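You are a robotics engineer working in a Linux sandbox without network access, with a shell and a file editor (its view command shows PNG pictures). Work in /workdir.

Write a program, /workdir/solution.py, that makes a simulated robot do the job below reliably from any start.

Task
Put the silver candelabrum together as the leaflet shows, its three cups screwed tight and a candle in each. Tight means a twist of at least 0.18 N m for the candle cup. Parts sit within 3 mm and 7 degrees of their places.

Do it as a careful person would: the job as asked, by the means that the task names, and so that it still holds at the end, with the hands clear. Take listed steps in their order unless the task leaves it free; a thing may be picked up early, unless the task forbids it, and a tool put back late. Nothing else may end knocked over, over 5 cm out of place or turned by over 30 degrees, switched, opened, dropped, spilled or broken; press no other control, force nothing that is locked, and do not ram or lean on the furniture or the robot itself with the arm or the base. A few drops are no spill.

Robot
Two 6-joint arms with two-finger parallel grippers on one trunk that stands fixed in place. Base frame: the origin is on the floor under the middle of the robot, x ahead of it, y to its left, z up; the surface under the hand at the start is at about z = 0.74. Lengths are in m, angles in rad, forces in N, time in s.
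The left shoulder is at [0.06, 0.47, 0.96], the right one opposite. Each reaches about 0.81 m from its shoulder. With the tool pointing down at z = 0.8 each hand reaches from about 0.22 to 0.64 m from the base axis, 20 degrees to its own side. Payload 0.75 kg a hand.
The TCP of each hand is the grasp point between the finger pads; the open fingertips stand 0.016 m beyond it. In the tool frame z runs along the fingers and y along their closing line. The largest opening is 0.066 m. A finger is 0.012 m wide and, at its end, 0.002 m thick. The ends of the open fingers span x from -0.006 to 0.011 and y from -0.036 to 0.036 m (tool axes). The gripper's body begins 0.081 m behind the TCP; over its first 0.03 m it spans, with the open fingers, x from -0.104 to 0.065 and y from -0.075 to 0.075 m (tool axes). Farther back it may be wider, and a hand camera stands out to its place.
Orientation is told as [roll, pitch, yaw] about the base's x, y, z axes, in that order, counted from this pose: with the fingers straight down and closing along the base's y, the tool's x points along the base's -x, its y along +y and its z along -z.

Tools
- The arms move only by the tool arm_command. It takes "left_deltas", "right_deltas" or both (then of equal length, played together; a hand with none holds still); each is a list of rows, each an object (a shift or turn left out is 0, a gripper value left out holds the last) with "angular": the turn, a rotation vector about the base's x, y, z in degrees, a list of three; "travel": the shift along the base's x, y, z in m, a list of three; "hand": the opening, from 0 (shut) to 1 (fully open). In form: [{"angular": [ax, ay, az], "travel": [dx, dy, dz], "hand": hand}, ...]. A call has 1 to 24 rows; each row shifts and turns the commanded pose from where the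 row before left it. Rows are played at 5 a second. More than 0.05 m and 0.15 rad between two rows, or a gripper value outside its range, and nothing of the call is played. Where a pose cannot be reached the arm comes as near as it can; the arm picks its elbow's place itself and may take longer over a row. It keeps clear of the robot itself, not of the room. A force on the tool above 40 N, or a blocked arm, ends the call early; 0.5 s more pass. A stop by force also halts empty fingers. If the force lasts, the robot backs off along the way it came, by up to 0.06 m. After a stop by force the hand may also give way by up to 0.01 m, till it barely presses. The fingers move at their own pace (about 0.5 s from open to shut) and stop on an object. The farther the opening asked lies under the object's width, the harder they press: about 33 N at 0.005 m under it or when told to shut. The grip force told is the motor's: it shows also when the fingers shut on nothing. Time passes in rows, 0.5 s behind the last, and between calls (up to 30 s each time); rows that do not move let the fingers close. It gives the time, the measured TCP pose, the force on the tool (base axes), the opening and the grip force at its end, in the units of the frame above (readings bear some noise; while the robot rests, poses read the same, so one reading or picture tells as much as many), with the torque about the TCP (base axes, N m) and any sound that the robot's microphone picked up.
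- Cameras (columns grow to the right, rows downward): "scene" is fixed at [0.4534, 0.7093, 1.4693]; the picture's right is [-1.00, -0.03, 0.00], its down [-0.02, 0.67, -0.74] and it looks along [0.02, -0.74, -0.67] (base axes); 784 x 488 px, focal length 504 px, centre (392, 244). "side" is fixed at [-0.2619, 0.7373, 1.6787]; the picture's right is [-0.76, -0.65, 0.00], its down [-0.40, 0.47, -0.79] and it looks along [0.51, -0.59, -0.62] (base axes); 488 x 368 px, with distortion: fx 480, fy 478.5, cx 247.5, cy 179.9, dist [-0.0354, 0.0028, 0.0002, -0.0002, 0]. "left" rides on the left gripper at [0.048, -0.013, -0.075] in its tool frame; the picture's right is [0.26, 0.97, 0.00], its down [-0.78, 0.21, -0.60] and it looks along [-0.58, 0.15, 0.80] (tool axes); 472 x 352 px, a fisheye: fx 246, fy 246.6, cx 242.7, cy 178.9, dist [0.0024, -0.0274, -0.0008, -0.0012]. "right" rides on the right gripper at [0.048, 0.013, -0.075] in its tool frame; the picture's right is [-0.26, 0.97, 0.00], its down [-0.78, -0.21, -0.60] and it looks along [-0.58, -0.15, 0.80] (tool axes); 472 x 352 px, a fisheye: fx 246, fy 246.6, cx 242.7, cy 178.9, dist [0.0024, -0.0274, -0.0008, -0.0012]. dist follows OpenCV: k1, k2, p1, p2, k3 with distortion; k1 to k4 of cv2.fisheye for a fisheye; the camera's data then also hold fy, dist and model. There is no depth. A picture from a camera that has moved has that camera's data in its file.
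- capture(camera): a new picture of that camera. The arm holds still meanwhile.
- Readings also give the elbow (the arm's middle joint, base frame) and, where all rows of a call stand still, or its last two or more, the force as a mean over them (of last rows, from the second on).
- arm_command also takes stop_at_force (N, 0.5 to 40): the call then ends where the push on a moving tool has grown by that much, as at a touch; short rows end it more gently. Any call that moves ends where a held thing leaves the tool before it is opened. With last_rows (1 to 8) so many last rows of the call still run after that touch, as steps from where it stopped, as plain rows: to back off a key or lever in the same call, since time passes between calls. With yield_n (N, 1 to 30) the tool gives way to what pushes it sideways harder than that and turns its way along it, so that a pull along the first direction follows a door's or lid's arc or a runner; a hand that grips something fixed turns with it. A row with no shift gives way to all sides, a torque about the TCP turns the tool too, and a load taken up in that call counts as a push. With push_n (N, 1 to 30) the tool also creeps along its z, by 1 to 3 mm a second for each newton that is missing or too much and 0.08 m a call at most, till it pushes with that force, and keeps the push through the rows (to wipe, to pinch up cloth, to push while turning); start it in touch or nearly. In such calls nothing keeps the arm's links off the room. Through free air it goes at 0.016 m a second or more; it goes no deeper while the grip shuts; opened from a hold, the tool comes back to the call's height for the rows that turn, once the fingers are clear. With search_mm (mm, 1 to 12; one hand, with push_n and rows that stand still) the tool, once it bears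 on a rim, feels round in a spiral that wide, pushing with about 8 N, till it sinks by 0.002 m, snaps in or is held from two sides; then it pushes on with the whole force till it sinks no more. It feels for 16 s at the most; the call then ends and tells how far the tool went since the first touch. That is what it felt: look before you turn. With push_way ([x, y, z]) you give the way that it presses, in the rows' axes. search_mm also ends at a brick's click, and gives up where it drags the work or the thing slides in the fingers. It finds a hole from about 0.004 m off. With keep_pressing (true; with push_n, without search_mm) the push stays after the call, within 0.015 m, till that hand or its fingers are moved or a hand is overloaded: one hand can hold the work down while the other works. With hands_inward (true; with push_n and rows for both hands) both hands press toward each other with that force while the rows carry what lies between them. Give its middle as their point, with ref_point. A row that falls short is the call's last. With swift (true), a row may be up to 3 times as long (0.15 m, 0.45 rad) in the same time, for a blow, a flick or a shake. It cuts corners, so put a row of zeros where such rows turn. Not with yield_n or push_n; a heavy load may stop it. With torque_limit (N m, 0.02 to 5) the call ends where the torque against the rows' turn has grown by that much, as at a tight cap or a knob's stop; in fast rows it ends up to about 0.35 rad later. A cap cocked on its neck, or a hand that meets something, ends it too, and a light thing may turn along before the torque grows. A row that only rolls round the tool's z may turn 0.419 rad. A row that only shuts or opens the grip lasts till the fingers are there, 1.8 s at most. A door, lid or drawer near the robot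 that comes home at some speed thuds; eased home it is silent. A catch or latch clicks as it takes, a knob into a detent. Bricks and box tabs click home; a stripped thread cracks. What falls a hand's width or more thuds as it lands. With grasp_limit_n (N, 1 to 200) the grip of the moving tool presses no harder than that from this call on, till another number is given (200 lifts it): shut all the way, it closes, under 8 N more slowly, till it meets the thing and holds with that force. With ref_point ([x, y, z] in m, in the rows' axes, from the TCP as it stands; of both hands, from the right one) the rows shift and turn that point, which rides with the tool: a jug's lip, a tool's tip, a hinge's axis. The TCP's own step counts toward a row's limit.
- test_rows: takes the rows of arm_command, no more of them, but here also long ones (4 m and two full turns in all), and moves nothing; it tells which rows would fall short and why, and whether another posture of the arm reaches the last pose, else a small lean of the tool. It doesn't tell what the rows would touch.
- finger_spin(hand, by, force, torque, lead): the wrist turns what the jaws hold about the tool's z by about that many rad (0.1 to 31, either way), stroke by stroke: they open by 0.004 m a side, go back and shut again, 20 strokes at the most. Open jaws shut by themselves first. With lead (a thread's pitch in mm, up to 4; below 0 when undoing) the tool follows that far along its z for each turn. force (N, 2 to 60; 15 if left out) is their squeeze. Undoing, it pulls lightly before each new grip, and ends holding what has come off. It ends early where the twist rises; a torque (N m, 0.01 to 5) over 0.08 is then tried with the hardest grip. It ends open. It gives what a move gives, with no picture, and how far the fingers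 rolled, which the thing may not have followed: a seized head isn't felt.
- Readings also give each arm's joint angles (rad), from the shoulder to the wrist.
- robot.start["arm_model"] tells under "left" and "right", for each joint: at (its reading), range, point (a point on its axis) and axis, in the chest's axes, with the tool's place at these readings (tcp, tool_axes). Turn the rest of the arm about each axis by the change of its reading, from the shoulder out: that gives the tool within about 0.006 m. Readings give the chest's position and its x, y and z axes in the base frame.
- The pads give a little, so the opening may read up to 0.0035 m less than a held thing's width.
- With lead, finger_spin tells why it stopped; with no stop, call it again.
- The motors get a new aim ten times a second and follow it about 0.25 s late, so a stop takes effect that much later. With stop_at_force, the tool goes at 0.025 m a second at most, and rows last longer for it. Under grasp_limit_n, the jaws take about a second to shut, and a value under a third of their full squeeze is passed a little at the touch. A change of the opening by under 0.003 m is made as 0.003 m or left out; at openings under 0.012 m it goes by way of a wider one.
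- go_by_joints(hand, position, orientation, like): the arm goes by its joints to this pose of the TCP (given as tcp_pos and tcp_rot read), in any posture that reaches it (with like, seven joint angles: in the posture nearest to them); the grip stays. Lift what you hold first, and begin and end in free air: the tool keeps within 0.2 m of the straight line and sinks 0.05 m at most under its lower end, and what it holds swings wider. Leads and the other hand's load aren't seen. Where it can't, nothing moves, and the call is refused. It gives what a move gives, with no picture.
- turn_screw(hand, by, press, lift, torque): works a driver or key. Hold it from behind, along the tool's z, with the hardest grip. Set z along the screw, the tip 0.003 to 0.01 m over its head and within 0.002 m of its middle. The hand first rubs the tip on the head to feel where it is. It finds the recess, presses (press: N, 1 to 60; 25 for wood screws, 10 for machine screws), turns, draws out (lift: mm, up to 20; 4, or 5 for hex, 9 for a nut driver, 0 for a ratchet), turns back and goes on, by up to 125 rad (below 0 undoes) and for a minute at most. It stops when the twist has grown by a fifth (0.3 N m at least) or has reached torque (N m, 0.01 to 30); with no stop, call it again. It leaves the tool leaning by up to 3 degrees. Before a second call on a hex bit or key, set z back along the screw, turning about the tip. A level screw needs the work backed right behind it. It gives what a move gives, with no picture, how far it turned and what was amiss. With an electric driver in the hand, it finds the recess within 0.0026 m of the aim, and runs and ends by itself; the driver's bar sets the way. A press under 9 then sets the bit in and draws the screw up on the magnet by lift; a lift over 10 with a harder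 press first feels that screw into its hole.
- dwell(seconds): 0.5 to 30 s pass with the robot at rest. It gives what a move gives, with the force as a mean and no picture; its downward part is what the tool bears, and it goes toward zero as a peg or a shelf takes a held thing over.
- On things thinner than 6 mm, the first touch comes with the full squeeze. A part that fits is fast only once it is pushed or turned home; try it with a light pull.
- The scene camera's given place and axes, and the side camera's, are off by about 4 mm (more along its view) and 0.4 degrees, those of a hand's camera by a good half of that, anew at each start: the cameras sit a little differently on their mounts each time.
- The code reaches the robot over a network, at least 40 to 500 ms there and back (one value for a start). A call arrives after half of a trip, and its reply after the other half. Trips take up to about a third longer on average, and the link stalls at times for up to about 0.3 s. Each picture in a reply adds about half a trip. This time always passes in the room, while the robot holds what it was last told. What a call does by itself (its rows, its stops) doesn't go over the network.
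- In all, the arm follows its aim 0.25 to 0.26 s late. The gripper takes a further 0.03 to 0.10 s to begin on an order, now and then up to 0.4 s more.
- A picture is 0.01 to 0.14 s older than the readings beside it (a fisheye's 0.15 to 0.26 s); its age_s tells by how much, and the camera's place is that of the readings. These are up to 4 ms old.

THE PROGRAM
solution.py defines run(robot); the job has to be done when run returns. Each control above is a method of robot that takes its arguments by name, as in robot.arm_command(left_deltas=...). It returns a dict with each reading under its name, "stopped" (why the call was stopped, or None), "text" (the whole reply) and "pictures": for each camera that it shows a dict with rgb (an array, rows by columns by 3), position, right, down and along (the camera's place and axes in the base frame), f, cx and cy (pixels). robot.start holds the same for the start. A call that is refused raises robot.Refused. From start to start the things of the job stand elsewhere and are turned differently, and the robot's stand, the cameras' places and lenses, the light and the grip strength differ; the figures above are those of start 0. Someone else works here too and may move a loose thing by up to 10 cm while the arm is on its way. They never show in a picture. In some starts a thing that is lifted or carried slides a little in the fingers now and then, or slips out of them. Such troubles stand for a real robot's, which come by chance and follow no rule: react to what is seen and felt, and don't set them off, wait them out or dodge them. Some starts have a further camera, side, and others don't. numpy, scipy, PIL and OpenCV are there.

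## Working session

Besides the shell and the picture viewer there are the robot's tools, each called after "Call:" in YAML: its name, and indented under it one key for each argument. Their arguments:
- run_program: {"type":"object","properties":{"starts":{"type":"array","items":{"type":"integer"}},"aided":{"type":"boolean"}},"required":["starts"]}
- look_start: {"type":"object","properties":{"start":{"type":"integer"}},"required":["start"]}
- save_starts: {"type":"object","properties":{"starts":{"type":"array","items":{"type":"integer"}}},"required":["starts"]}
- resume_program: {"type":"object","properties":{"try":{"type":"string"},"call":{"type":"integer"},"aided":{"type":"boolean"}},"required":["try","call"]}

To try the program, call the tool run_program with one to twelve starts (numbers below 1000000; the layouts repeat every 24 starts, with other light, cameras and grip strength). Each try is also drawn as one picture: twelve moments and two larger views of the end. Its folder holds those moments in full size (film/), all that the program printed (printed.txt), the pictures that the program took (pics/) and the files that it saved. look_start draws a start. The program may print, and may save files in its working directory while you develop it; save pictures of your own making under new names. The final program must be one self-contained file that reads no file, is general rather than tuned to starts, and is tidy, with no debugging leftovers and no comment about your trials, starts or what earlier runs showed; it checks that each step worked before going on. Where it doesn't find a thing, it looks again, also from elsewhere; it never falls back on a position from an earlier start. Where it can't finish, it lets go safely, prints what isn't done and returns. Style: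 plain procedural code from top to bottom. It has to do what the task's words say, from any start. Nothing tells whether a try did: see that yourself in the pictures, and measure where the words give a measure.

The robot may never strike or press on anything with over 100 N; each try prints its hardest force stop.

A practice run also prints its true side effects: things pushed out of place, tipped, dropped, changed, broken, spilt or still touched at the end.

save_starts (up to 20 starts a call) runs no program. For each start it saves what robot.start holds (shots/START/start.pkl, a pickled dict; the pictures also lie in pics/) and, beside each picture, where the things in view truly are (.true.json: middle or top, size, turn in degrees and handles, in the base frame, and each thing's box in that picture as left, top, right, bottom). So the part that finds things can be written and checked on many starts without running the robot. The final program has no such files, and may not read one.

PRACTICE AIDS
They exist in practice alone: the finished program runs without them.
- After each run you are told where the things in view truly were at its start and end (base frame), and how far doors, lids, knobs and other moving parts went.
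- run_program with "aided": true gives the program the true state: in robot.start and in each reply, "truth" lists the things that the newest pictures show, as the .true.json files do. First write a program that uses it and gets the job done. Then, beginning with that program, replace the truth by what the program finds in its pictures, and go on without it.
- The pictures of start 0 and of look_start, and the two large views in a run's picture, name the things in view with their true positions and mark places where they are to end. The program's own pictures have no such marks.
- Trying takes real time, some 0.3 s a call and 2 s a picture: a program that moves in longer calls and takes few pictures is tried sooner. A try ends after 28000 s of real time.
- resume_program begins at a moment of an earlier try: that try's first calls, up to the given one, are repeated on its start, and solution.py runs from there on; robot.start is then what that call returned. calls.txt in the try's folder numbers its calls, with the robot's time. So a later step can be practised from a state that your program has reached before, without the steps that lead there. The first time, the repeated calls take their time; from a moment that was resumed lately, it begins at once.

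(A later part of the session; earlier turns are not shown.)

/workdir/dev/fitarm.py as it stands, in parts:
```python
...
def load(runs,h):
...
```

```bash
cd /workdir; cat dev/e7.py dev/e9.py; grep -n "feel\|  down\|cup\|miss" runs/013_start9/out.txt | head -60; ls runs/011_start9 runs/013_start9; grep -n "feel" runs/011_start9/out.txt runs/010_start9/out.txt runs/009_start9/out.txt runs/008_start9/out.txt runs/007_start9/out.txt| head -50
```

```text
def main(robot):
    begin(robot, 9)
    F = np.array([0.3669, -0.1097]); h = "left"
    swing(h, [0.45, 0.2, 1.0], attitude(np.radians(-100), np.radians(45), np.radians(-60)))
    A = choose(h, (.552, .241), .753, 35, offs=(20, 40)); gz = 0.013
    p = pick(h, (.552, .241), TABLE + gz, A, 0.045)
    glide(h, spot(p, 0.97), A); snap(h, "lifted")
    B = attitude(bearing(h, F), np.radians(35))
    thread(h, PAD + B.T @ (-UP * gz), spot(F, .9035), B, 0.868)
    away(h, 0.04); show("branch", "foot", "riser"); snap("right", "out")
    home(h)
    h = "right"; A = attitude(bearing(h, F)); gz = 0.0095
    swing(h, [.3, -.3, 1.0], A)
    for xy, S, top, seat in [((.321, -.33), F, .9035, .893), ((.588, -.32), None, .8815, .870)]:
        A = attitude(bearing(h, xy))
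        p = pick(h, xy, TABLE + gz, A, 0.066)
        glide(h, spot(p, 0.95), A); snap(h, "lifted")
        if S is None:
            a = np.radians(truth("branch")[0]["yaw"]); S = F - .1 * np.array([np.cos(a), np.sin(a)])
        A = attitude(bearing(h, S))
        thread(h, PAD + A.T @ (-UP * gz), spot(S, top), A, seat)
        snap(h, "down"); away(h, 0.066, top=0.95); snap(h, "out"); show("branch", "foot", "pan")
    swing(h, [0.30, -0.27, 0.98], attitude(np.radians(65), np.radians(45)))
    h = "left"; gz = 0.026
    A = choose(h, (.420, .134), .766, 35, offs=(-40, -60))
    p = pick(h, (.420, .134), TABLE + gz, A, 0.05)
    glide(h, spot(p, 0.97), A); snap(h, "lifted")
    point = PAD + B.T @ (-UP * gz); mouth = spot(F, .9035)
    swing(h, mouth + UP * .03 - B @ point, B)
    arrive(h, point, mouth + UP * .003, B); snap(h, "over"); snap("right", "over")
    for d in (.002, .005, .008, .011):
        ease_to(h, point, mouth - UP * d, 0.002, learn=False); rep(h, point, mouth, "press %g" % d); note(extra())
    snap(h, "pressed"); snap("right", "pressed")
    set_fingers(h, 0.05); snap("right", "open"); away(h, 0.05); snap("right", "out"); show("cup", "foot"); home(h)
def put(h, point, target, A, width):
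    swing(h, target + UP * .06 - A @ point, A); arrive(h, point, target + UP * .002, A); ease_to(h, point, target - UP * .002, 0.002, learn=False); away(h, width, top=0.95)
def main(robot):
    begin(robot, 9)
    F = np.array([0.3669, -0.1097]); gz = 0.026
    home("right"); h = "left"
    swing(h, [0.40, 0.2, 1.0], attitude(np.radians(-40)))
    A = attitude(bearing(h, (.42, .134)))
    p = pick(h, (.420, .134), TABLE + gz, A, 0.05)
    glide(h, spot(p, 0.88), A); snap(h, "lifted")
    A = attitude(bearing(h, (.29, 0)))
    put(h, PAD + A.T @ (-UP * gz), spot((.29, 0), TABLE), A, 0.05); home(h)
    h = "right"; A = attitude(bearing(h, (.29, 0)))
    swing(h, [.28, -.2, 1.02], A)
    p = pick(h, (.29, 0), TABLE + gz, A, 0.05)
    glide(h, spot(p, 0.97), A); snap(h, "lifted")
    B = attitude(bearing(h, F)); point = PAD + B.T @ (-UP * gz); mouth = spot(F, .9035)
    swing(h, mouth + UP * .03 - B @ point, B)
    swing("left", [0.40, 0.12, 0.95], attitude(np.radians(-95), np.radians(45)))
    arrive(h, point, mouth + UP * .003, B); snap(h, "over"); snap("left", "over")
    for d in (.002, .005, .008):
        ease_to(h, point, mouth - UP * d, 0.002, learn=False); rep(h, point, mouth, "press %g" % d); note(extra())
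    snap(h, "pressed"); snap("left", "pressed")
    for k in range(3):
        state["reply"] = robot.finger_spin(hand=h, by=31, force=15, torque=0.3, lead=1.0)
        note(extra()); note({k: v for k, v in state["reply"].items() if k not in ("text", "pictures", "truth") and not k.startswith(("left_", "chest"))}); rep(h, point, mouth, "spun"); snap(h, "spun"); snap("left", "spun"); show("cup", "foot", "branch", "pan")
        if state["reply"]["stopped"]: break
runs/011_start9:
calls.txt
film
film.png
log.pkl
out.txt
pics
printed.txt
solution.py

runs/013_start9:
calls.txt
film
film.png
log.pkl
out.txt
pics
printed.txt
solution.py
runs/011_start9/out.txt:12: 319.4    feel 0.0 [ 0.1 -0.3 -3.3]
runs/011_start9/out.txt:13: 323.1    feel 0.0016 [-0.4 -0.7 -7.4]
runs/011_start9/out.txt:28: 369.4    feel 0.0 [ 0.6  0.6 -7.1]
runs/011_start9/out.txt:43: 409.1    feel 0.0 [-0.1 -0.3 -6.2]
runs/010_start9/out.txt:13: 269.0    feel 0.0 [ 1.2 -0.9 -1.3]
runs/010_start9/out.txt:14: 272.7    feel 0.0016 [ 0.1  0.4 -5.9]
runs/010_start9/out.txt:30: 314.0    feel 0.0 [ 1.5  1.4 -8.6]
runs/010_start9/out.txt:46: 359.7    feel 0.0 [ 0.1  0.3 -7.7]
```

```bash
cd /workdir; for r in 011 013 014; do echo == $r; cut -c1-260 runs/${r}_start9/out.txt | grep -v take_over | tail -n 32; done
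```

```text
== 011
 390.7 shut right miss [1.8 0.1 0.7] F [-6.6, -1.1, 0.5] w 0.0517 21.0
 398.8  25 right miss [ 0.2 -0.3 24.5] F [3.5, 4.2, 4.0] w 0.0517 21.1
 400.3  10 right miss [ 0.6 -0.  11.2] F [2.6, 2.9, 4.6] w 0.0517 20.8
 402.1   0 right miss [ 1.1  0.3 -0.3] F [3.3, 2.5, 4.4] w 0.0517 21.2
 405.9   lined 3.8 right miss [0.2 0.3 0.5] F [7.5, 6.3, 1.8] w 0.0517 20.6
 409.1    feel 0.0 [-0.1 -0.3 -6.2]
 410.6   down right miss [0.4 0.7 3.7] F [8.1, 7.2, 10.9] w 0.0517 21.0
 415.5     candelabrum foot [0.367, -0.109, 0.822] -13.0 0 [0.74, 0.903]
 415.5     silver branch [0.366, -0.109, 0.856] -176.0 0 [0.83, 0.882]
 415.5     drip pan [0.366, -0.109, 0.897] -166.0 0 [0.892, 0.902]
 415.5     drip pan [0.325, 0.171, 0.745] 40.0 0 [0.74, 0.75]
 415.5     drip pan [0.482, -0.144, 0.745] 16.0 0 [0.74, 0.75]
 427.6  25 left miss [ 0.5  1.2 24.9] F [3.2, -0.8, 3.0] w 0.0505 0.1
 429.4  10 left miss [-1.2  2.4  8. ] F [-1.5, 2.3, 2.8] w 0.0505 0.1
 430.5   0 left miss [ 0.8 -0.9  1.9] F [-4.7, 3.7, 4.3] w 0.0505 0.1
 434.4   lined 3.9 left miss [-0.9  0.1  1.6] F [-2.7, 1.9, -1.6] w 0.0505 0.2
 436.6 shut left miss [-0.8 -1.1  2.5] F [-2.1, 0.3, -0.4] w 0.0322 20.3
 440.6 left 11 {} stopped in row 11 (left hand): the held thing left the tool; the commanded pose is now the measured one []
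 445.1  25 left miss [ 1.4 -2.  33. ] F [0.7, -4.6, 3.1] w 0.0 14.8
 447.1  10 left miss [ 1.  -0.3 14. ] F [0.4, -2.2, 3.8] w 0.0 14.6
 449.0   0 left miss [-1.4 -0.7 -0. ] F [-2.7, 2.8, 0.6] w 0.0 14.3
 452.9   lined 3.9 left miss [-0.8 -0.1  0.8] F [-3.3, 6.4, -3.4] w 0.0 13.7
 455.4 press 0.002 left miss [ 1.7 -0.3 -0.5] F [-0.2, 0.7, 2.6] w 0.0 14.1
 455.4 []
 457.0 press 0.005 left miss [-2.  -2.8 -3.9] F [2.4, -3.0, 4.1] w 0.0 14.6
 457.0 []
 458.8 press 0.008 left miss [ 1.   0.1 -9.6] F [2.4, -5.7, 2.6] w 0.0 14.6
 458.8 []
 459.7 press 0.011 left miss [ -1.3  -1.2 -10.2] F [1.2, -4.0, 3.5] w 0.0 14.7
 459.7 []
 466.8     candelabrum foot [0.367, -0.109, 0.822] -13.0 0 [0.74, 0.903]
 466.8     candle cup [0.59, 0.063, 0.758] 171.0 0 [0.74, 0.776]
== 013
== 014
 388.8  25 left miss [-0.   0.4 24. ] F [3.0, -1.9, 3.5] w 0.0497 0.0
 390.3  10 left miss [-0.6  0.7  8.6] F [2.9, -2.0, 3.3] w 0.0497 0.0
 391.9   0 left miss [-0.9 -0.6 -1.1] F [2.2, -1.6, 3.5] w 0.0497 0.1
 392.9   lined 1.0 left miss [ 0.3  0.  -1.4] F [-1.3, -0.2, -0.2] w 0.0497 0.2
 394.7 shut left miss [ 0.6  0.7 -1.3] F [-3.6, 2.8, 0.0] w 0.0326 21.4
 401.6  25 left miss [-0.1 -0.4 26.6] F [2.6, -2.9, 2.8] w 0.0326 21.0
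 403.3  10 left miss [-0.3 -0.5  9.8] F [-0.8, 1.6, 2.5] w 0.0326 20.8
 404.9   0 left miss [ 0.2  0.9 -0.4] F [0.7, -1.8, 2.1] w 0.0326 21.6
 408.7   lined 3.8 left miss [ 0.1  0.5 -1.3] F [0.1, -0.8, -1.5] w 0.0326 21.0
 433.6 right 13 {} stopped in row 12 (right hand): the force on the tool passed its limit at 40 N (the readings are from after the stop) (hand on the other arm); the commanded pose is now the measured one []
 433.6  25 right miss [  9.7  24.4 130. ] F [-2.6, -4.0, 0.3] w 0.0497 0.1
 439.5 right 24 {} stopped in row 24 (right hand): the force on the tool passed its limit at 40 N (the readings are from after the stop) (hand on the other arm); the commanded pose is now the measured one []
 439.5  10 right miss [ 12.1  34.3 104. ] F [-2.3, -3.9, -1.3] w 0.0497 0.1
 446.9   0 right miss [21.9 53.5 76.9] F [0.3, 4.8, 33.6] w 0.0497 0.1
 450.9   lined 4.0 right miss [ 7.1 13.6 80.7] F [4.4, 7.3, -2.7] w 0.0497 0.0
 452.6 shut right miss [ 6.  11.5 78.9] F [4.5, 8.9, -1.8] w 0.0 15.8
 458.8  25 right miss [ 0.3 -1.5 29.6] F [1.9, 3.3, 3.7] w 0.0 17.0
 460.6  10 right miss [-1.2  0.7 14.4] F [1.6, 2.1, 3.7] w 0.0 16.2
 462.5   0 right miss [ 0.2 -0.2  1.1] F [2.3, 3.2, 3.8] w 0.0 16.2
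 462.5   lined 0.0 right miss [ 0.2 -0.2  1.1] F [2.3, 3.2, 3.8] w 0.0 16.2
 465.1 press 0.002 right miss [-0.5 -0.8 -1. ] F [2.9, 2.7, 3.7] w 0.0 16.6
 465.1 ['stops so far: 2, the hardest at 40 N']
 466.7 press 0.005 right miss [-0.5 -0.9 -4.8] F [2.6, 3.0, 4.0] w 0.0 16.4
 466.7 ['stops so far: 2, the hardest at 40 N']
 467.8 press 0.008 right miss [-0.3 -0.6 -7.6] F [3.2, 2.8, 3.6] w 0.0 16.2
 467.8 ['stops so far: 2, the hardest at 40 N']
 470.8 ['stops so far: 2, the hardest at 40 N', 'fingers rolled: 0.0', 'strokes: 0', 'stopped: the jaws are shut, and hold nothing']
 470.8 {'stopped': 'the jaws are shut, and hold nothing', 't': 470.8, 'right_tcp_pos': [0.3696, -0.1138, 0.9289], 'right_tcp_rot': [0.016, 0.028, 0.897], 'right_contact_force': [1.2, 2.5, 3.4], 'right_mean force': [1.85, 1.85, 3.1], 'right_ft_torque': [-0.19, 
 470.8 spun right miss [-1.1 -0.6 -9. ] F [1.2, 2.5, 3.4] w 0.0 17.0
```

```bash
cd /workdir; for r in 015 016; do echo == $r; cut -c1-200 runs/${r}_start9/out.txt | grep -v take_over | grep -n "press\|lined\|spun\|cup \[" | head -24; done
```

```text
== 015
4: 395.9   lined 3.8 left miss [-0.3  0.  -2.7] F [0.7, -0.8, -0.6] w 0.0497 0.1
9: 412.6   lined 4.1 left miss [-0.  -0.3 -3. ] F [-5.7, 10.3, 1.6] w 0.0326 20.8
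13: 438.2   lined 1.0 right miss [0.3 0.2 0.4] F [-4.0, -8.0, -0.6] w 0.0497 0.0
18: 457.1   lined 1.9 right miss [ 0.3 -0.1 -0.7] F [-3.0, -4.1, -3.8] w 0.0319 19.7
19: 459.5 press 0.002 right miss [ 0.5  0.2 -2.1] F [3.3, 1.4, 2.6] w 0.0321 20.0
21: 460.8 press 0.005 right miss [ 1.   0.3 -2.2] F [-1.7, -2.3, 11.0] w 0.0319 19.6
23: 462.5 press 0.008 right miss [ 0.8  0.1 -2.3] F [2.7, 1.4, 16.3] w 0.0319 19.8
27: 531.6 spun right miss [  1.1   0.1 -11.8] F [-0.3, -1.1, 0.9] w 0.0657 0.1
33: 531.6     candle cup [0.59, 0.063, 0.758] 171.0 0 [0.74, 0.776]
36: 561.8 spun right miss [ -1.3  -0.6 -11.4] F [0.7, -0.5, 1.1] w 0.0325 14.0
42: 561.8     candle cup [0.59, 0.063, 0.758] 171.0 0 [0.74, 0.776]
== 016
1: 462.8    cup [ 366.4 -109.6  899.3] 0.41 63
3: 466.5    cup [ 367.1 -108.3  900.4] 0.16 72
4: 468.1    cup [ 366.  -110.9  898.8] 0.46 102
7: 477.1    cup [ 365.  -112.   898.6] 0.46 75
8: 478.9    cup [ 362.8 -115.6  891.4] 0.17 105
11: 487.7    cup [ 362.2 -115.8  889.9] 0.22 82
12: 489.5    cup [ 362.3 -115.2  890. ] 0.21 105
15: 498.4    cup [ 361.9 -115.9  888.8] 0.2 89
16: 500.6    cup [ 362.1 -115.8  888.6] 0.21 105
19: 509.5    cup [ 361.4 -117.2  884.8] 0.2 95
20: 511.3    cup [ 360.4 -118.1  881.1] 0.23 105
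23: 521.2    cup [ 359.8 -117.1  879.8] 0.27 95
24: 523.0    cup [ 359.7 -117.4  879.9] 0.26 105
27: 534.4    cup [ 360.1 -117.6  879.1] 0.26 96
28: 536.1    cup [ 360.  -117.8  878.9] 0.23 105
31: 547.4    cup [ 360.4 -117.9  878.2] 0.23 99
32: 549.2    cup [ 360.  -117.8  877.7] 0.23 105
35: 560.5    cup [ 359.8 -117.3  877.7] 0.25 96
36: 562.2    cup [ 359.8 -117.8  876.9] 0.23 105
```

```bash
cd /workdir; for r in 016 017 018; do echo == $r; cut -c1-170 runs/${r}_start9/out.txt | grep -v "take_over\|  cup" | tail -n 30 ; done; cat dev/e11.py
```

```text
== 016
 498.4 roll 5.60 dt 3.5 q6 2.782 T [-0.01, 0.09, 0.0] F [3.4, 1.9, 1.0] w 0.0325 [ 368.5 -107.7  934.6] []
 504.6 roll -5.60 dt 4.0 q6 -2.792 T [-0.24, 0.13, 0.01] F [2.6, 3.4, 2.1] w 0.0455 [ 368.8 -107.9  934.8] []
 509.5 roll 5.60 dt 3.6 q6 2.78 T [-0.05, 0.02, 0.05] F [2.0, 1.9, -0.6] w 0.0328 [ 368.6 -107.5  934.4] []
 515.2 roll -5.60 dt 3.9 q6 -2.789 T [0.17, -0.08, -0.03] F [-4.0, -3.7, -2.5] w 0.0447 [ 368.3 -107.9  934.6] []
 521.2 roll 5.60 dt 4.6 q6 2.797 T [0.03, 0.07, 0.04] F [-0.7, -1.3, 0.1] w 0.0318 [ 368.5 -107.4  933.9] []
 527.0 roll -5.60 dt 4.0 q6 -2.791 T [0.2, -0.11, 0.0] F [-4.1, -4.7, -2.5] w 0.0448 [ 368.6 -107.8  934.4] []
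 534.4 roll 5.60 dt 6.0 q6 2.783 T [-0.08, 0.21, 0.07] F [-0.6, -1.5, 0.3] w 0.0325 [ 368.3 -107.1  934.1] []
 540.1 roll -5.60 dt 4.0 q6 -2.79 T [0.02, -0.06, 0.05] F [-1.7, -2.6, -1.3] w 0.0455 [ 368.8 -107.8  934.4] []
 547.4 roll 5.60 dt 5.9 q6 2.784 T [0.04, 0.26, 0.03] F [1.4, 1.0, -0.1] w 0.0328 [ 368.5 -107.1  934.1] []
 553.1 roll -5.60 dt 3.9 q6 -2.791 T [0.14, -0.02, -0.01] F [0.6, -0.3, -0.7] w 0.0447 [ 368.8 -107.5  934.3] []
 560.5 roll 5.60 dt 6.0 q6 2.783 T [-0.01, 0.31, 0.02] F [2.5, 2.7, 0.4] w 0.0318 [ 368.3 -107.   933.7] []
 566.2 roll -5.60 dt 4.0 q6 -2.787 T [-0.11, 0.02, 0.03] F [2.7, 2.8, -0.3] w 0.0448 [ 368.9 -107.8  933.5] []
 567.5     candelabrum foot [0.369, -0.107, 0.822] -24.0 0 [0.74, 0.904]
 567.5     silver branch [0.369, -0.106, 0.856] 171.0 0 [0.83, 0.882]
 569.9 roll 0.03 dt 1.0 q6 -2.783 T [-0.37, 0.1, 0.08] F [3.3, 4.1, 1.7] w 0.0326 [ 368.2 -107.2  933.4] []
 570.8 roll 0.03 dt 0.9 q6 -2.752 T [-0.36, 0.18, 0.11] F [7.0, 7.2, 4.3] w 0.0326 [ 368.2 -107.2  933.4] []
 571.8 roll 0.03 dt 1.0 q6 -2.721 T [-0.39, 0.19, 0.11] F [6.6, 8.3, 5.4] w 0.0326 [ 368.6 -107.3  933.4] []
 572.7 roll 0.03 dt 0.9 q6 -2.694 T [-0.36, 0.15, 0.04] F [6.4, 7.9, 5.1] w 0.0326 [ 368.4 -107.5  933.1] []
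 573.7 roll 0.03 dt 1.0 q6 -2.664 T [-0.35, 0.13, 0.1] F [6.9, 7.4, 5.2] w 0.0326 [ 368.4 -107.5  933.6] []
 574.7 roll 0.03 dt 1.0 q6 -2.631 T [-0.35, 0.07, 0.08] F [2.1, 3.8, 1.4] w 0.0326 [ 368.5 -107.3  933.6] []
 575.6 roll 0.03 dt 0.9 q6 -2.603 T [-0.35, 0.2, 0.07] F [7.1, 8.5, 5.3] w 0.0326 [ 368.5 -107.3  933.6] []
 576.6 roll 0.03 dt 1.0 q6 -2.572 T [-0.36, 0.08, 0.06] F [2.8, 3.1, 1.7] w 0.0326 [ 368.3 -107.5  933.3] []
 577.5 roll 0.10 dt 0.9 q6 -2.464 T [0.4, -0.11, 0.03] F [-3.4, -4.1, -0.3] w 0.0326 [ 368.3 -107.2  933.6] []
 578.5 roll 0.10 dt 1.0 q6 -2.371 T [0.23, -0.32, 0.07] F [-4.3, -4.2, 0.5] w 0.0326 [ 368.5 -107.3  933.6] []
 579.7 roll 0.10 dt 1.2 q6 -2.267 T [-0.09, 0.12, 0.05] F [0.5, 0.2, 0.3] w 0.0326 [ 368.3 -107.5  933.6] []
 580.6 roll 0.10 dt 0.9 q6 -2.171 T [0.12, -0.07, 0.04] F [-1.3, -2.0, -0.3] w 0.0326 [ 368.3 -107.5  933.6] []
 581.8 roll 0.10 dt 1.2 q6 -2.06 T [0.05, 0.02, 0.08] F [1.3, -1.3, 0.2] w 0.0326 [ 368.3 -107.5  933.6] []
 582.7 roll 0.10 dt 0.9 q6 -1.971 T [-0.13, 0.08, 0.11] F [3.4, 2.3, 0.3] w 0.0326 [ 368.3 -107.5  933.6] []
 582.7     candelabrum foot [0.369, -0.107, 0.822] -24.0 0 [0.74, 0.903]
 582.7     silver branch [0.369, -0.106, 0.856] 171.0 0 [0.83, 0.881]
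== 017
 597.4 roll -5.59 {} dt 3.5 did -5.568 T [0.0, -0.05, 0.02] F [-1.3, -0.1, -1.0] w 0.0452 [ 368.6 -107.7  929.7] []
 600.4 right 14 {'torque_limit': 0.12} stopped in row 3 (right hand): the torque grew by the amount asked; the commanded pose is now the measured one []
 600.4 roll 5.59 {'torque_limit': 0.12} dt 1.6 did 0.846 T [-0.23, 0.18, -0.31] F [3.4, 4.5, 2.7] w 0.0318 [ 368.4 -107.5  929.7] ['stopped in row 3 (right hand): the tor
 600.4     candelabrum foot [0.369, -0.107, 0.822] -27.0 0 [0.74, 0.903]
 603.9 roll -0.84 {} dt 1.3 did -0.843 T [0.16, -0.22, 0.01] F [-6.1, -6.6, -3.0] w 0.0448 [ 367.  -108.   929.7] []
 606.5 right 21 {'torque_limit': 0.15} stopped in row 3 (right hand): the torque grew by the amount asked; the commanded pose is now the measured one []
 606.5 roll 1.00 {'torque_limit': 0.15} dt 1.2 did 0.031 T [-0.24, 0.06, -0.23] F [2.4, 3.9, 2.5] w 0.0328 [ 367.3 -107.9  930.2] ['stopped in row 3 (right hand): the tor
 606.5     candelabrum foot [0.369, -0.107, 0.822] -27.0 0 [0.74, 0.903]
 610.1 roll -0.01 {} dt 1.2 did -0.006 T [-0.18, 0.1, -0.01] F [3.8, 4.2, 1.6] w 0.0447 [ 367.2 -108.4  929.8] []
 612.7 right 21 {'torque_limit': 0.2} stopped in row 3 (right hand): the torque grew by the amount asked; the commanded pose is now the measured one []
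 612.7 roll 1.00 {'torque_limit': 0.2} dt 1.2 did 0.035 T [-0.29, 0.13, -0.18] F [2.7, 3.7, 2.1] w 0.0328 [ 366.6 -108.5  929.8] ['stopped in row 3 (right hand): the torq
 612.7     candelabrum foot [0.369, -0.107, 0.822] -27.0 0 [0.74, 0.903]
 615.9 roll -0.03 {} dt 1.0 did -0.027 T [-0.09, 0.0, -0.01] F [-1.6, -1.9, 0.3] w 0.0448 [ 366.8 -108.2  930.1] []
 621.1 right 21 {'torque_limit': 0.25} stopped in row 10 (right hand): the torque grew by the amount asked; the commanded pose is now the measured one []
 621.1 roll 1.00 {'torque_limit': 0.25} dt 3.4 did 0.359 T [-0.22, 0.08, -0.35] F [2.3, 2.8, 1.8] w 0.0321 [ 366.5 -107.9  929.8] ['stopped in row 10 (right hand): the to
 621.1     candelabrum foot [0.369, -0.107, 0.822] -27.0 0 [0.74, 0.903]
 624.2 roll -0.33 {} dt 0.9 did -0.334 T [-0.18, 0.04, 0.01] F [2.5, 3.7, 0.8] w 0.0449 [ 365.8 -107.4  929.8] []
 629.5 right 21 {'torque_limit': 0.3} stopped in row 11 (right hand): the torque grew by the amount asked; the commanded pose is now the measured one []
 629.5 roll 1.00 {'torque_limit': 0.3} dt 3.9 did 0.459 T [-0.26, 0.13, -0.13] F [3.7, 4.5, 2.7] w 0.0319 [ 365.6 -108.2  930. ] ['stopped in row 11 (right hand): the tor
 629.5     candelabrum foot [0.369, -0.107, 0.822] -30.0 0 [0.74, 0.903]
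 632.8 roll -0.44 {} dt 1.1 did -0.440 T [0.06, -0.13, 0.02] F [-1.4, -0.5, -1.3] w 0.0449 [ 365.  -107.8  929.9] []
 640.4 roll 1.00 {'torque_limit': 0.4} dt 6.2 did 0.985 T [0.05, -0.1, 0.27] F [-3.9, -4.0, -0.2] w 0.0321 [ 364.1 -108.7  929.3] []
 640.4     candelabrum foot [0.368, -0.11, 0.822] -53.0 0 [0.74, 0.903]
 643.9 roll -1.00 {} dt 1.4 did -0.989 T [0.02, -0.07, 0.0] F [-3.2, -2.4, -1.9] w 0.0449 [ 364.4 -108.   929.7] []
 652.7 roll 1.00 {'torque_limit': 0.5} dt 6.9 did 0.990 T [0.32, -0.33, 0.24] F [-8.0, -8.7, -2.1] w 0.0326 [ 365.6 -109.6  929. ] []
 652.7     candelabrum foot [0.364, -0.108, 0.822] -71.0 0 [0.74, 0.904]
 657.1 roll -0.99 {} dt 1.3 did -0.974 T [0.01, -0.1, 0.0] F [-2.0, -2.3, -0.7] w 0.0447 [ 364.5 -108.1  929.3] []
 663.8 roll 1.00 {'torque_limit': 0.7} dt 5.3 did 1.002 T [0.2, -0.09, 0.02] F [-0.6, -2.8, 1.7] w 0.0288 [ 367.4 -110.9  928.8] []
 663.8     candelabrum foot [0.358, -0.105, 0.822] -81.0 0 [0.74, 0.904]
 667.2 roll -1.01 {} dt 1.4 did -1.007 T [0.1, -0.15, -0.02] F [-5.0, -2.9, -1.4] w 0.0447 [ 364.1 -107.7  929.4] []
== 018
 650.7 step 0.1 q6 -0.695 lag 0.000 T -0.03 -0.02 F [3.27, 1.28, 2.37] w 0.0 14.5 [ 373.1 -112.6  923.2] ['stopped in row 1 (right hand): the held thing left the tool; th
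 652.9 step 0.1 q6 -0.605 lag 0.009 T 0.08 0.04 F [-0.48, -2.05, 0.55] w 0.0 14.9 [ 373.  -113.2  922.7] []
 655.1 step 0.1 q6 -0.499 lag 0.008 T 0.03 0.04 F [0.42, -1.55, 2.04] w 0.0 15.2 [ 372.2 -112.9  922.5] []
 657.4 step 0.1 q6 -0.405 lag 0.015 T 0.13 0.13 F [-0.78, -1.83, 0.58] w 0.0 14.8 [ 372.  -112.9  922.6] []
 657.4     candelabrum foot [0.377, -0.087, 0.822] -30.0 0 [0.74, 0.904]
 665.7 step -0.1 q6 -0.483 lag -0.005 T -0.04 -0.02 F [2.85, 1.53, 8.59] w 0.0 16.6 [ 372.5 -112.   927.6] []
 668.0 step -0.1 q6 -0.587 lag -0.004 T -0.02 -0.01 F [3.16, 1.25, 7.32] w 0.0 16.4 [ 373.  -111.9  927.5] []
 670.2 step -0.1 q6 -0.691 lag -0.004 T 0.01 -0.03 F [5.22, 3.49, 8.09] w 0.0 16.3 [ 374.1 -112.4  927. ] []
 672.4 step -0.1 q6 -0.785 lag -0.010 T 0.02 -0.04 F [1.12, -1.08, 2.39] w 0.0 17.2 [ 374.3 -112.6  927.1] []
 672.4     candelabrum foot [0.377, -0.087, 0.822] -30.0 0 [0.74, 0.903]
 675.0 step -0.1 q6 -0.893 lag -0.005 T -0.01 0.0 F [-0.39, -2.97, 1.04] w 0.0 16.3 [ 374.5 -112.8  927.2] []
 677.2 step -0.1 q6 -0.990 lag -0.009 T -0.04 -0.02 F [0.83, -2.31, 1.67] w 0.0 16.4 [ 375.  -113.3  926.6] []
 679.5 step -0.1 q6 -1.086 lag -0.015 T -0.06 -0.02 F [1.82, -1.56, 2.27] w 0.0 16.1 [ 375.7 -114.   926.6] []
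 681.7 step -0.1 q6 -1.191 lag -0.012 T -0.08 -0.08 F [1.77, -2.46, 1.77] w 0.0 16.4 [ 376.4 -114.6  926.6] []
 681.7     candelabrum foot [0.377, -0.087, 0.822] -30.0 0 [0.74, 0.904]
 684.3 step -0.1 q6 -1.297 lag -0.011 T -0.05 -0.03 F [4.73, 0.55, 3.35] w 0.0 16.6 [ 376.9 -115.1  926.6] []
 686.5 step -0.1 q6 -1.389 lag -0.018 T -0.12 -0.05 F [2.34, -3.84, 1.16] w 0.0 16.5 [ 377.  -115.3  926.5] []
 688.7 step -0.1 q6 -1.497 lag -0.013 T -0.04 0.02 F [1.76, -3.69, 1.1] w 0.0 16.9 [ 377.4 -115.7  926.5] []
 691.0 step -0.1 q6 -1.599 lag -0.013 T -0.01 -0.05 F [-2.18, -8.03, -1.09] w 0.0 16.6 [ 377.5 -116.1  926.5] []
 691.0     candelabrum foot [0.376, -0.087, 0.822] -30.0 0 [0.74, 0.904]
 693.6 step -0.1 q6 -1.695 lag -0.017 T -0.08 -0.05 F [-2.1, -7.55, -1.47] w 0.0 16.6 [ 377.5 -115.8  926.9] []
 695.8 step -0.1 q6 -1.798 lag -0.014 T -0.03 -0.04 F [-7.72, -10.94, -2.28] w 0.0 16.7 [ 377.3 -115.7  927.2] []
 698.1 step -0.1 q6 -1.897 lag -0.009 T -0.03 0.0 F [-5.2, -7.89, 0.59] w 0.0 16.7 [ 372.8 -113.2  928. ] []
 700.3 step -0.1 q6 -2.001 lag -0.006 T -0.01 -0.08 F [-2.25, -3.99, 2.1] w 0.0 16.9 [ 372.3 -112.5  928.1] []
 700.3     candelabrum foot [0.376, -0.087, 0.822] -30.0 0 [0.74, 0.903]
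 702.9 step -0.1 q6 -2.094 lag -0.012 T -0.02 -0.04 F [-4.13, -6.08, 0.37] w 0.0 16.6 [ 372.6 -112.4  928.1] []
 705.1 step -0.1 q6 -2.204 lag -0.002 T -0.05 -0.04 F [-4.71, -6.65, 0.02] w 0.0 16.6 [ 372.7 -112.3  928.1] []
 707.4 step -0.1 q6 -2.301 lag -0.005 T 0.0 -0.03 F [-2.33, -4.36, 1.54] w 0.0 17.1 [ 372.6 -112.4  927.5] []
 709.8 step -0.1 q6 -2.403 lag -0.005 T -0.04 -0.01 F [-1.79, -3.1, 3.2] w 0.0 16.7 [ 372.9 -112.3  927.6] []
 709.8     candelabrum foot [0.376, -0.087, 0.822] -30.0 0 [0.74, 0.903]
def cupz(h):
    v = take_view(h); best = None
    for z in np.arange(.884, .896, .002):
        r = fit([v], "cup", (np.array([.3683, -.1083, z]), np.eye(3)), loose([.002, .002, .002]), 0.002, False)
        if best is None or r[1] > best[1]: best = r
    note("   cup", mm(best[0][0]), round(best[1], 2))
def roll(h, by, step=0.41, **kw):
    n = int(abs(by) / step) + 1; z = state["aim"][h][1][:, 2]; t = state["reply"]["t"]; q = read_joints(h)[5]
    ok = command(h, [{"angular": np.degrees(z * by / n).tolist()} for _ in range(n)], **kw)
    r = state["reply"]; note("roll %.2f" % by, kw, "dt %.1f" % (r["t"] - t), "did %.3f" % (read_joints(h)[5] - q), "T", r[h + "_ft_torque"], "F", r[h + "_contact_force"], "w", opening(h), mm(tool(h)[0]), extra()); return ok
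def regrip(h):
    set_fingers(h, 0.045); roll(h, -2.8 - read_joints(h)[5]); set_fingers(h, 0)
def main(robot):
    begin(robot, 9); h = "right"
    set_fingers(h, 0.045); command(h, [{"travel": [0, 0, -0.006]}, {}]); set_fingers(h, 0, 200)
    for k in range(5):
        ok = roll(h, 2.8 - read_joints(h)[5], torque_limit=0.12)
        cupz(h); show("foot")
        regrip(h)
        if not ok: break
    for lim in (0.15, 0.2, 0.25, 0.3, 0.4, 0.5, 0.7):
        roll(h, 1.0, 0.05, torque_limit=lim); cupz(h); show("foot"); regrip(h)
```

```bash
cd /workdir; cut -c1-150 runs/018_start9/out.txt | grep -v "take_over\|  cup" | head -n 24; cut -c1-170 runs/016_start9/out.txt | grep -v "take_over\|  cup" | head -n 9; cut -c1-170 runs/017_start9/out.txt | grep -v "take_over\|  cup" | head -n 6
```

```text
 603.0 step 0.1 q6 -2.704 lag 0.012 T 0.12 0.0 F [2.46, 1.73, 10.16] w 0.0326 21.1 [ 369.7 -107.   926.8] []
 605.2 step 0.1 q6 -2.598 lag 0.008 T 0.08 0.07 F [3.83, 2.97, 10.59] w 0.0321 21.4 [ 370.7 -107.   926.7] []
 607.4 step 0.1 q6 -2.501 lag 0.012 T 0.13 0.13 F [1.17, -0.46, 7.81] w 0.0319 20.8 [ 370.8 -107.2  926.3] []
 609.6 step 0.1 q6 -2.407 lag 0.018 T 0.16 0.14 F [-3.29, -5.43, 5.02] w 0.0318 21.1 [ 371.  -107.4  926.3] []
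 609.6     candelabrum foot [0.369, -0.107, 0.822] -27.0 0 [0.74, 0.903]
 612.2 step 0.1 q6 -2.308 lag 0.019 T 0.12 0.11 F [0.71, -0.71, 7.82] w 0.0319 21.3 [ 370.8 -107.7  926.3] []
 614.5 step 0.1 q6 -2.210 lag 0.020 T 0.17 0.17 F [2.37, 1.23, 9.7] w 0.0318 21.4 [ 370.7 -107.8  925.8] []
 616.7 step 0.1 q6 -2.112 lag 0.022 T 0.23 0.2 F [-2.93, -5.63, 4.45] w 0.0318 21.0 [ 370.8 -107.9  925.7] []
 618.9 step 0.1 q6 -2.007 lag 0.017 T 0.27 0.21 F [2.61, 0.81, 7.92] w 0.0318 20.8 [ 370.9 -108.2  925.6] []
 618.9     candelabrum foot [0.369, -0.107, 0.822] -27.0 0 [0.74, 0.903]
 621.6 step 0.1 q6 -1.921 lag 0.030 T 0.33 0.27 F [2.44, 0.38, 9.23] w 0.0318 21.2 [ 371.5 -108.5  925.5] []
 624.0 step 0.1 q6 -1.799 lag 0.008 T 0.07 0.12 F [4.42, 1.23, 10.79] w 0.0316 21.2 [ 372.5 -109.9  925.2] []
 626.5 step 0.1 q6 -1.704 lag 0.008 T 0.13 0.13 F [1.54, -3.71, 8.93] w 0.0309 21.5 [ 373.3 -111.2  925.2] []
 628.7 step 0.1 q6 -1.606 lag 0.011 T 0.22 0.14 F [-0.32, -3.3, 10.23] w 0.0307 20.8 [ 372.1 -109.9  924.9] []
 628.7     candelabrum foot [0.367, -0.105, 0.822] -30.0 0 [0.74, 0.904]
 631.4 step 0.1 q6 -1.506 lag 0.015 T 0.2 0.17 F [-2.2, -4.63, 6.45] w 0.0305 20.8 [ 371.1 -109.3  924.7] []
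 633.6 step 0.1 q6 -1.400 lag 0.010 T 0.18 0.14 F [-2.19, -3.89, 7.65] w 0.0302 21.4 [ 370.3 -108.8  924.6] []
 635.9 step 0.1 q6 -1.308 lag 0.018 T 0.25 0.18 F [-3.16, -5.03, 5.11] w 0.0301 21.0 [ 369.3 -108.3  924.4] []
 638.1 step 0.1 q6 -1.208 lag 0.018 T 0.24 0.16 F [-3.35, -4.8, 6.48] w 0.0293 21.0 [ 368.5 -108.3  924.4] []
 638.1     candelabrum foot [0.364, -0.098, 0.822] -37.0 0 [0.74, 0.904]
 640.7 step 0.1 q6 -1.103 lag 0.011 T 0.17 0.16 F [-1.0, -2.36, 9.75] w 0.0277 20.9 [ 368.3 -109.4  924.3] []
 642.9 step 0.1 q6 -1.007 lag 0.016 T 0.23 0.12 F [-0.36, -1.52, 10.31] w 0.0267 20.7 [ 368.2 -109.7  923.9] []
 645.1 step 0.1 q6 -0.904 lag 0.013 T 0.1 0.1 F [-4.46, -3.9, 7.59] w 0.0263 21.1 [ 365.8 -107.8  923.9] []
 647.3 step 0.1 q6 -0.801 lag 0.015 T 0.15 0.12 F [-5.64, -2.34, 4.71] w 0.0259 21.4 [ 363.8 -105.9  923.5] []
 466.5 roll 2.86 dt 2.1 q6 2.781 T [0.05, -0.07, 0.03] F [-2.8, -4.0, 2.8] w 0.0325 [ 369.1 -108.9  936.4] []
 472.2 roll -5.60 dt 4.1 q6 -2.797 T [-0.03, 0.09, -0.01] F [1.6, 1.1, 0.6] w 0.0455 [ 369.7 -108.1  936.1] []
 477.1 roll 5.60 dt 3.6 q6 2.786 T [-0.14, 0.23, 0.04] F [1.5, 2.3, 0.3] w 0.0316 [ 367.4 -106.   936.1] []
 482.8 roll -5.60 dt 3.9 q6 -2.787 T [-0.11, 0.13, -0.05] F [2.0, 1.7, 0.9] w 0.0447 [ 369.2 -107.7  936.1] []
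 487.7 roll 5.60 dt 3.5 q6 2.786 T [-0.04, 0.02, 0.0] F [0.2, 0.3, -0.1] w 0.0318 [ 368.3 -106.8  934.9] []
 493.5 roll -5.60 dt 4.0 q6 -2.787 T [-0.06, 0.02, -0.01] F [-1.4, -1.8, 0.0] w 0.0448 [ 368.7 -107.8  935.2] []
 498.4 roll 5.60 dt 3.5 q6 2.782 T [-0.01, 0.09, 0.0] F [3.4, 1.9, 1.0] w 0.0325 [ 368.5 -107.7  934.6] []
 504.6 roll -5.60 dt 4.0 q6 -2.792 T [-0.24, 0.13, 0.01] F [2.6, 3.4, 2.1] w 0.0455 [ 368.8 -107.9  934.8] []
 509.5 roll 5.60 dt 3.6 q6 2.78 T [-0.05, 0.02, 0.05] F [2.0, 1.9, -0.6] w 0.0328 [ 368.6 -107.5  934.4] []
 591.7 roll 4.77 {'torque_limit': 0.12} dt 3.2 did 4.745 T [0.01, -0.21, 0.14] F [0.5, 1.2, -0.1] w 0.0322 [ 368.7 -106.7  930.7] []
 591.7     candelabrum foot [0.369, -0.107, 0.822] -27.0 0 [0.74, 0.903]
 597.4 roll -5.59 {} dt 3.5 did -5.568 T [0.0, -0.05, 0.02] F [-1.3, -0.1, -1.0] w 0.0452 [ 368.6 -107.7  929.7] []
 600.4 right 14 {'torque_limit': 0.12} stopped in row 3 (right hand): the torque grew by the amount asked; the commanded pose is now the measured one []
 600.4 roll 5.59 {'torque_limit': 0.12} dt 1.6 did 0.846 T [-0.23, 0.18, -0.31] F [3.4, 4.5, 2.7] w 0.0318 [ 368.4 -107.5  929.7] ['stopped in row 3 (right hand): the tor
 600.4     candelabrum foot [0.369, -0.107, 0.822] -27.0 0 [0.74, 0.903]
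```

```bash
cd /workdir; python3 - <<'E'
import json,numpy as np
c=json.load(open('start0/pics/000_scene.json')); print({k:c[k] for k in c if k!='rgb'})
o=np.array(c['position']);R=np.array([c['right'],c['down'],c['along']]).T
ray=lambda u,v:R@[(u-c['cx'])/c['f'],(v-c['cy'])/c['f'],1]
hit=lambda u,v:o+ray(u,v)*(0.742-o[2])/ray(u,v)[2]
a,b=hit(237,372),hit(303,232); e=(b-a)/np.linalg.norm(b-a); print(a,b)
for p,uv in ((a,(92,252)),(b,(215,108))):
    r=ray(*uv); t=o+r*((p-o)@e)/(r@e); d=t-p; print(t,np.linalg.norm(d),np.degrees(np.arctan2(d[2],np.hypot(*d[:2]))))
E
```

```text
{'position': [0.4534, 0.7093, 1.4693], 'right': [-0.9995, -0.0305, 0.0], 'down': [-0.0206, 0.6741, -0.7384], 'along': [0.0225, -0.738, -0.6744], 'f': 504.1, 'cx': 392.0, 'cy': 244.0, 'age_s': 0.023}
[0.72730569 0.23889629 0.742     ] [ 0.67425595 -0.11969387  0.742     ]
[0.88267182 0.21591146 0.99193632] 0.2951865587532012 57.85521656154611
[ 0.80718386 -0.13935919  1.02573053] 0.31394198136135254 64.65778144111165
```

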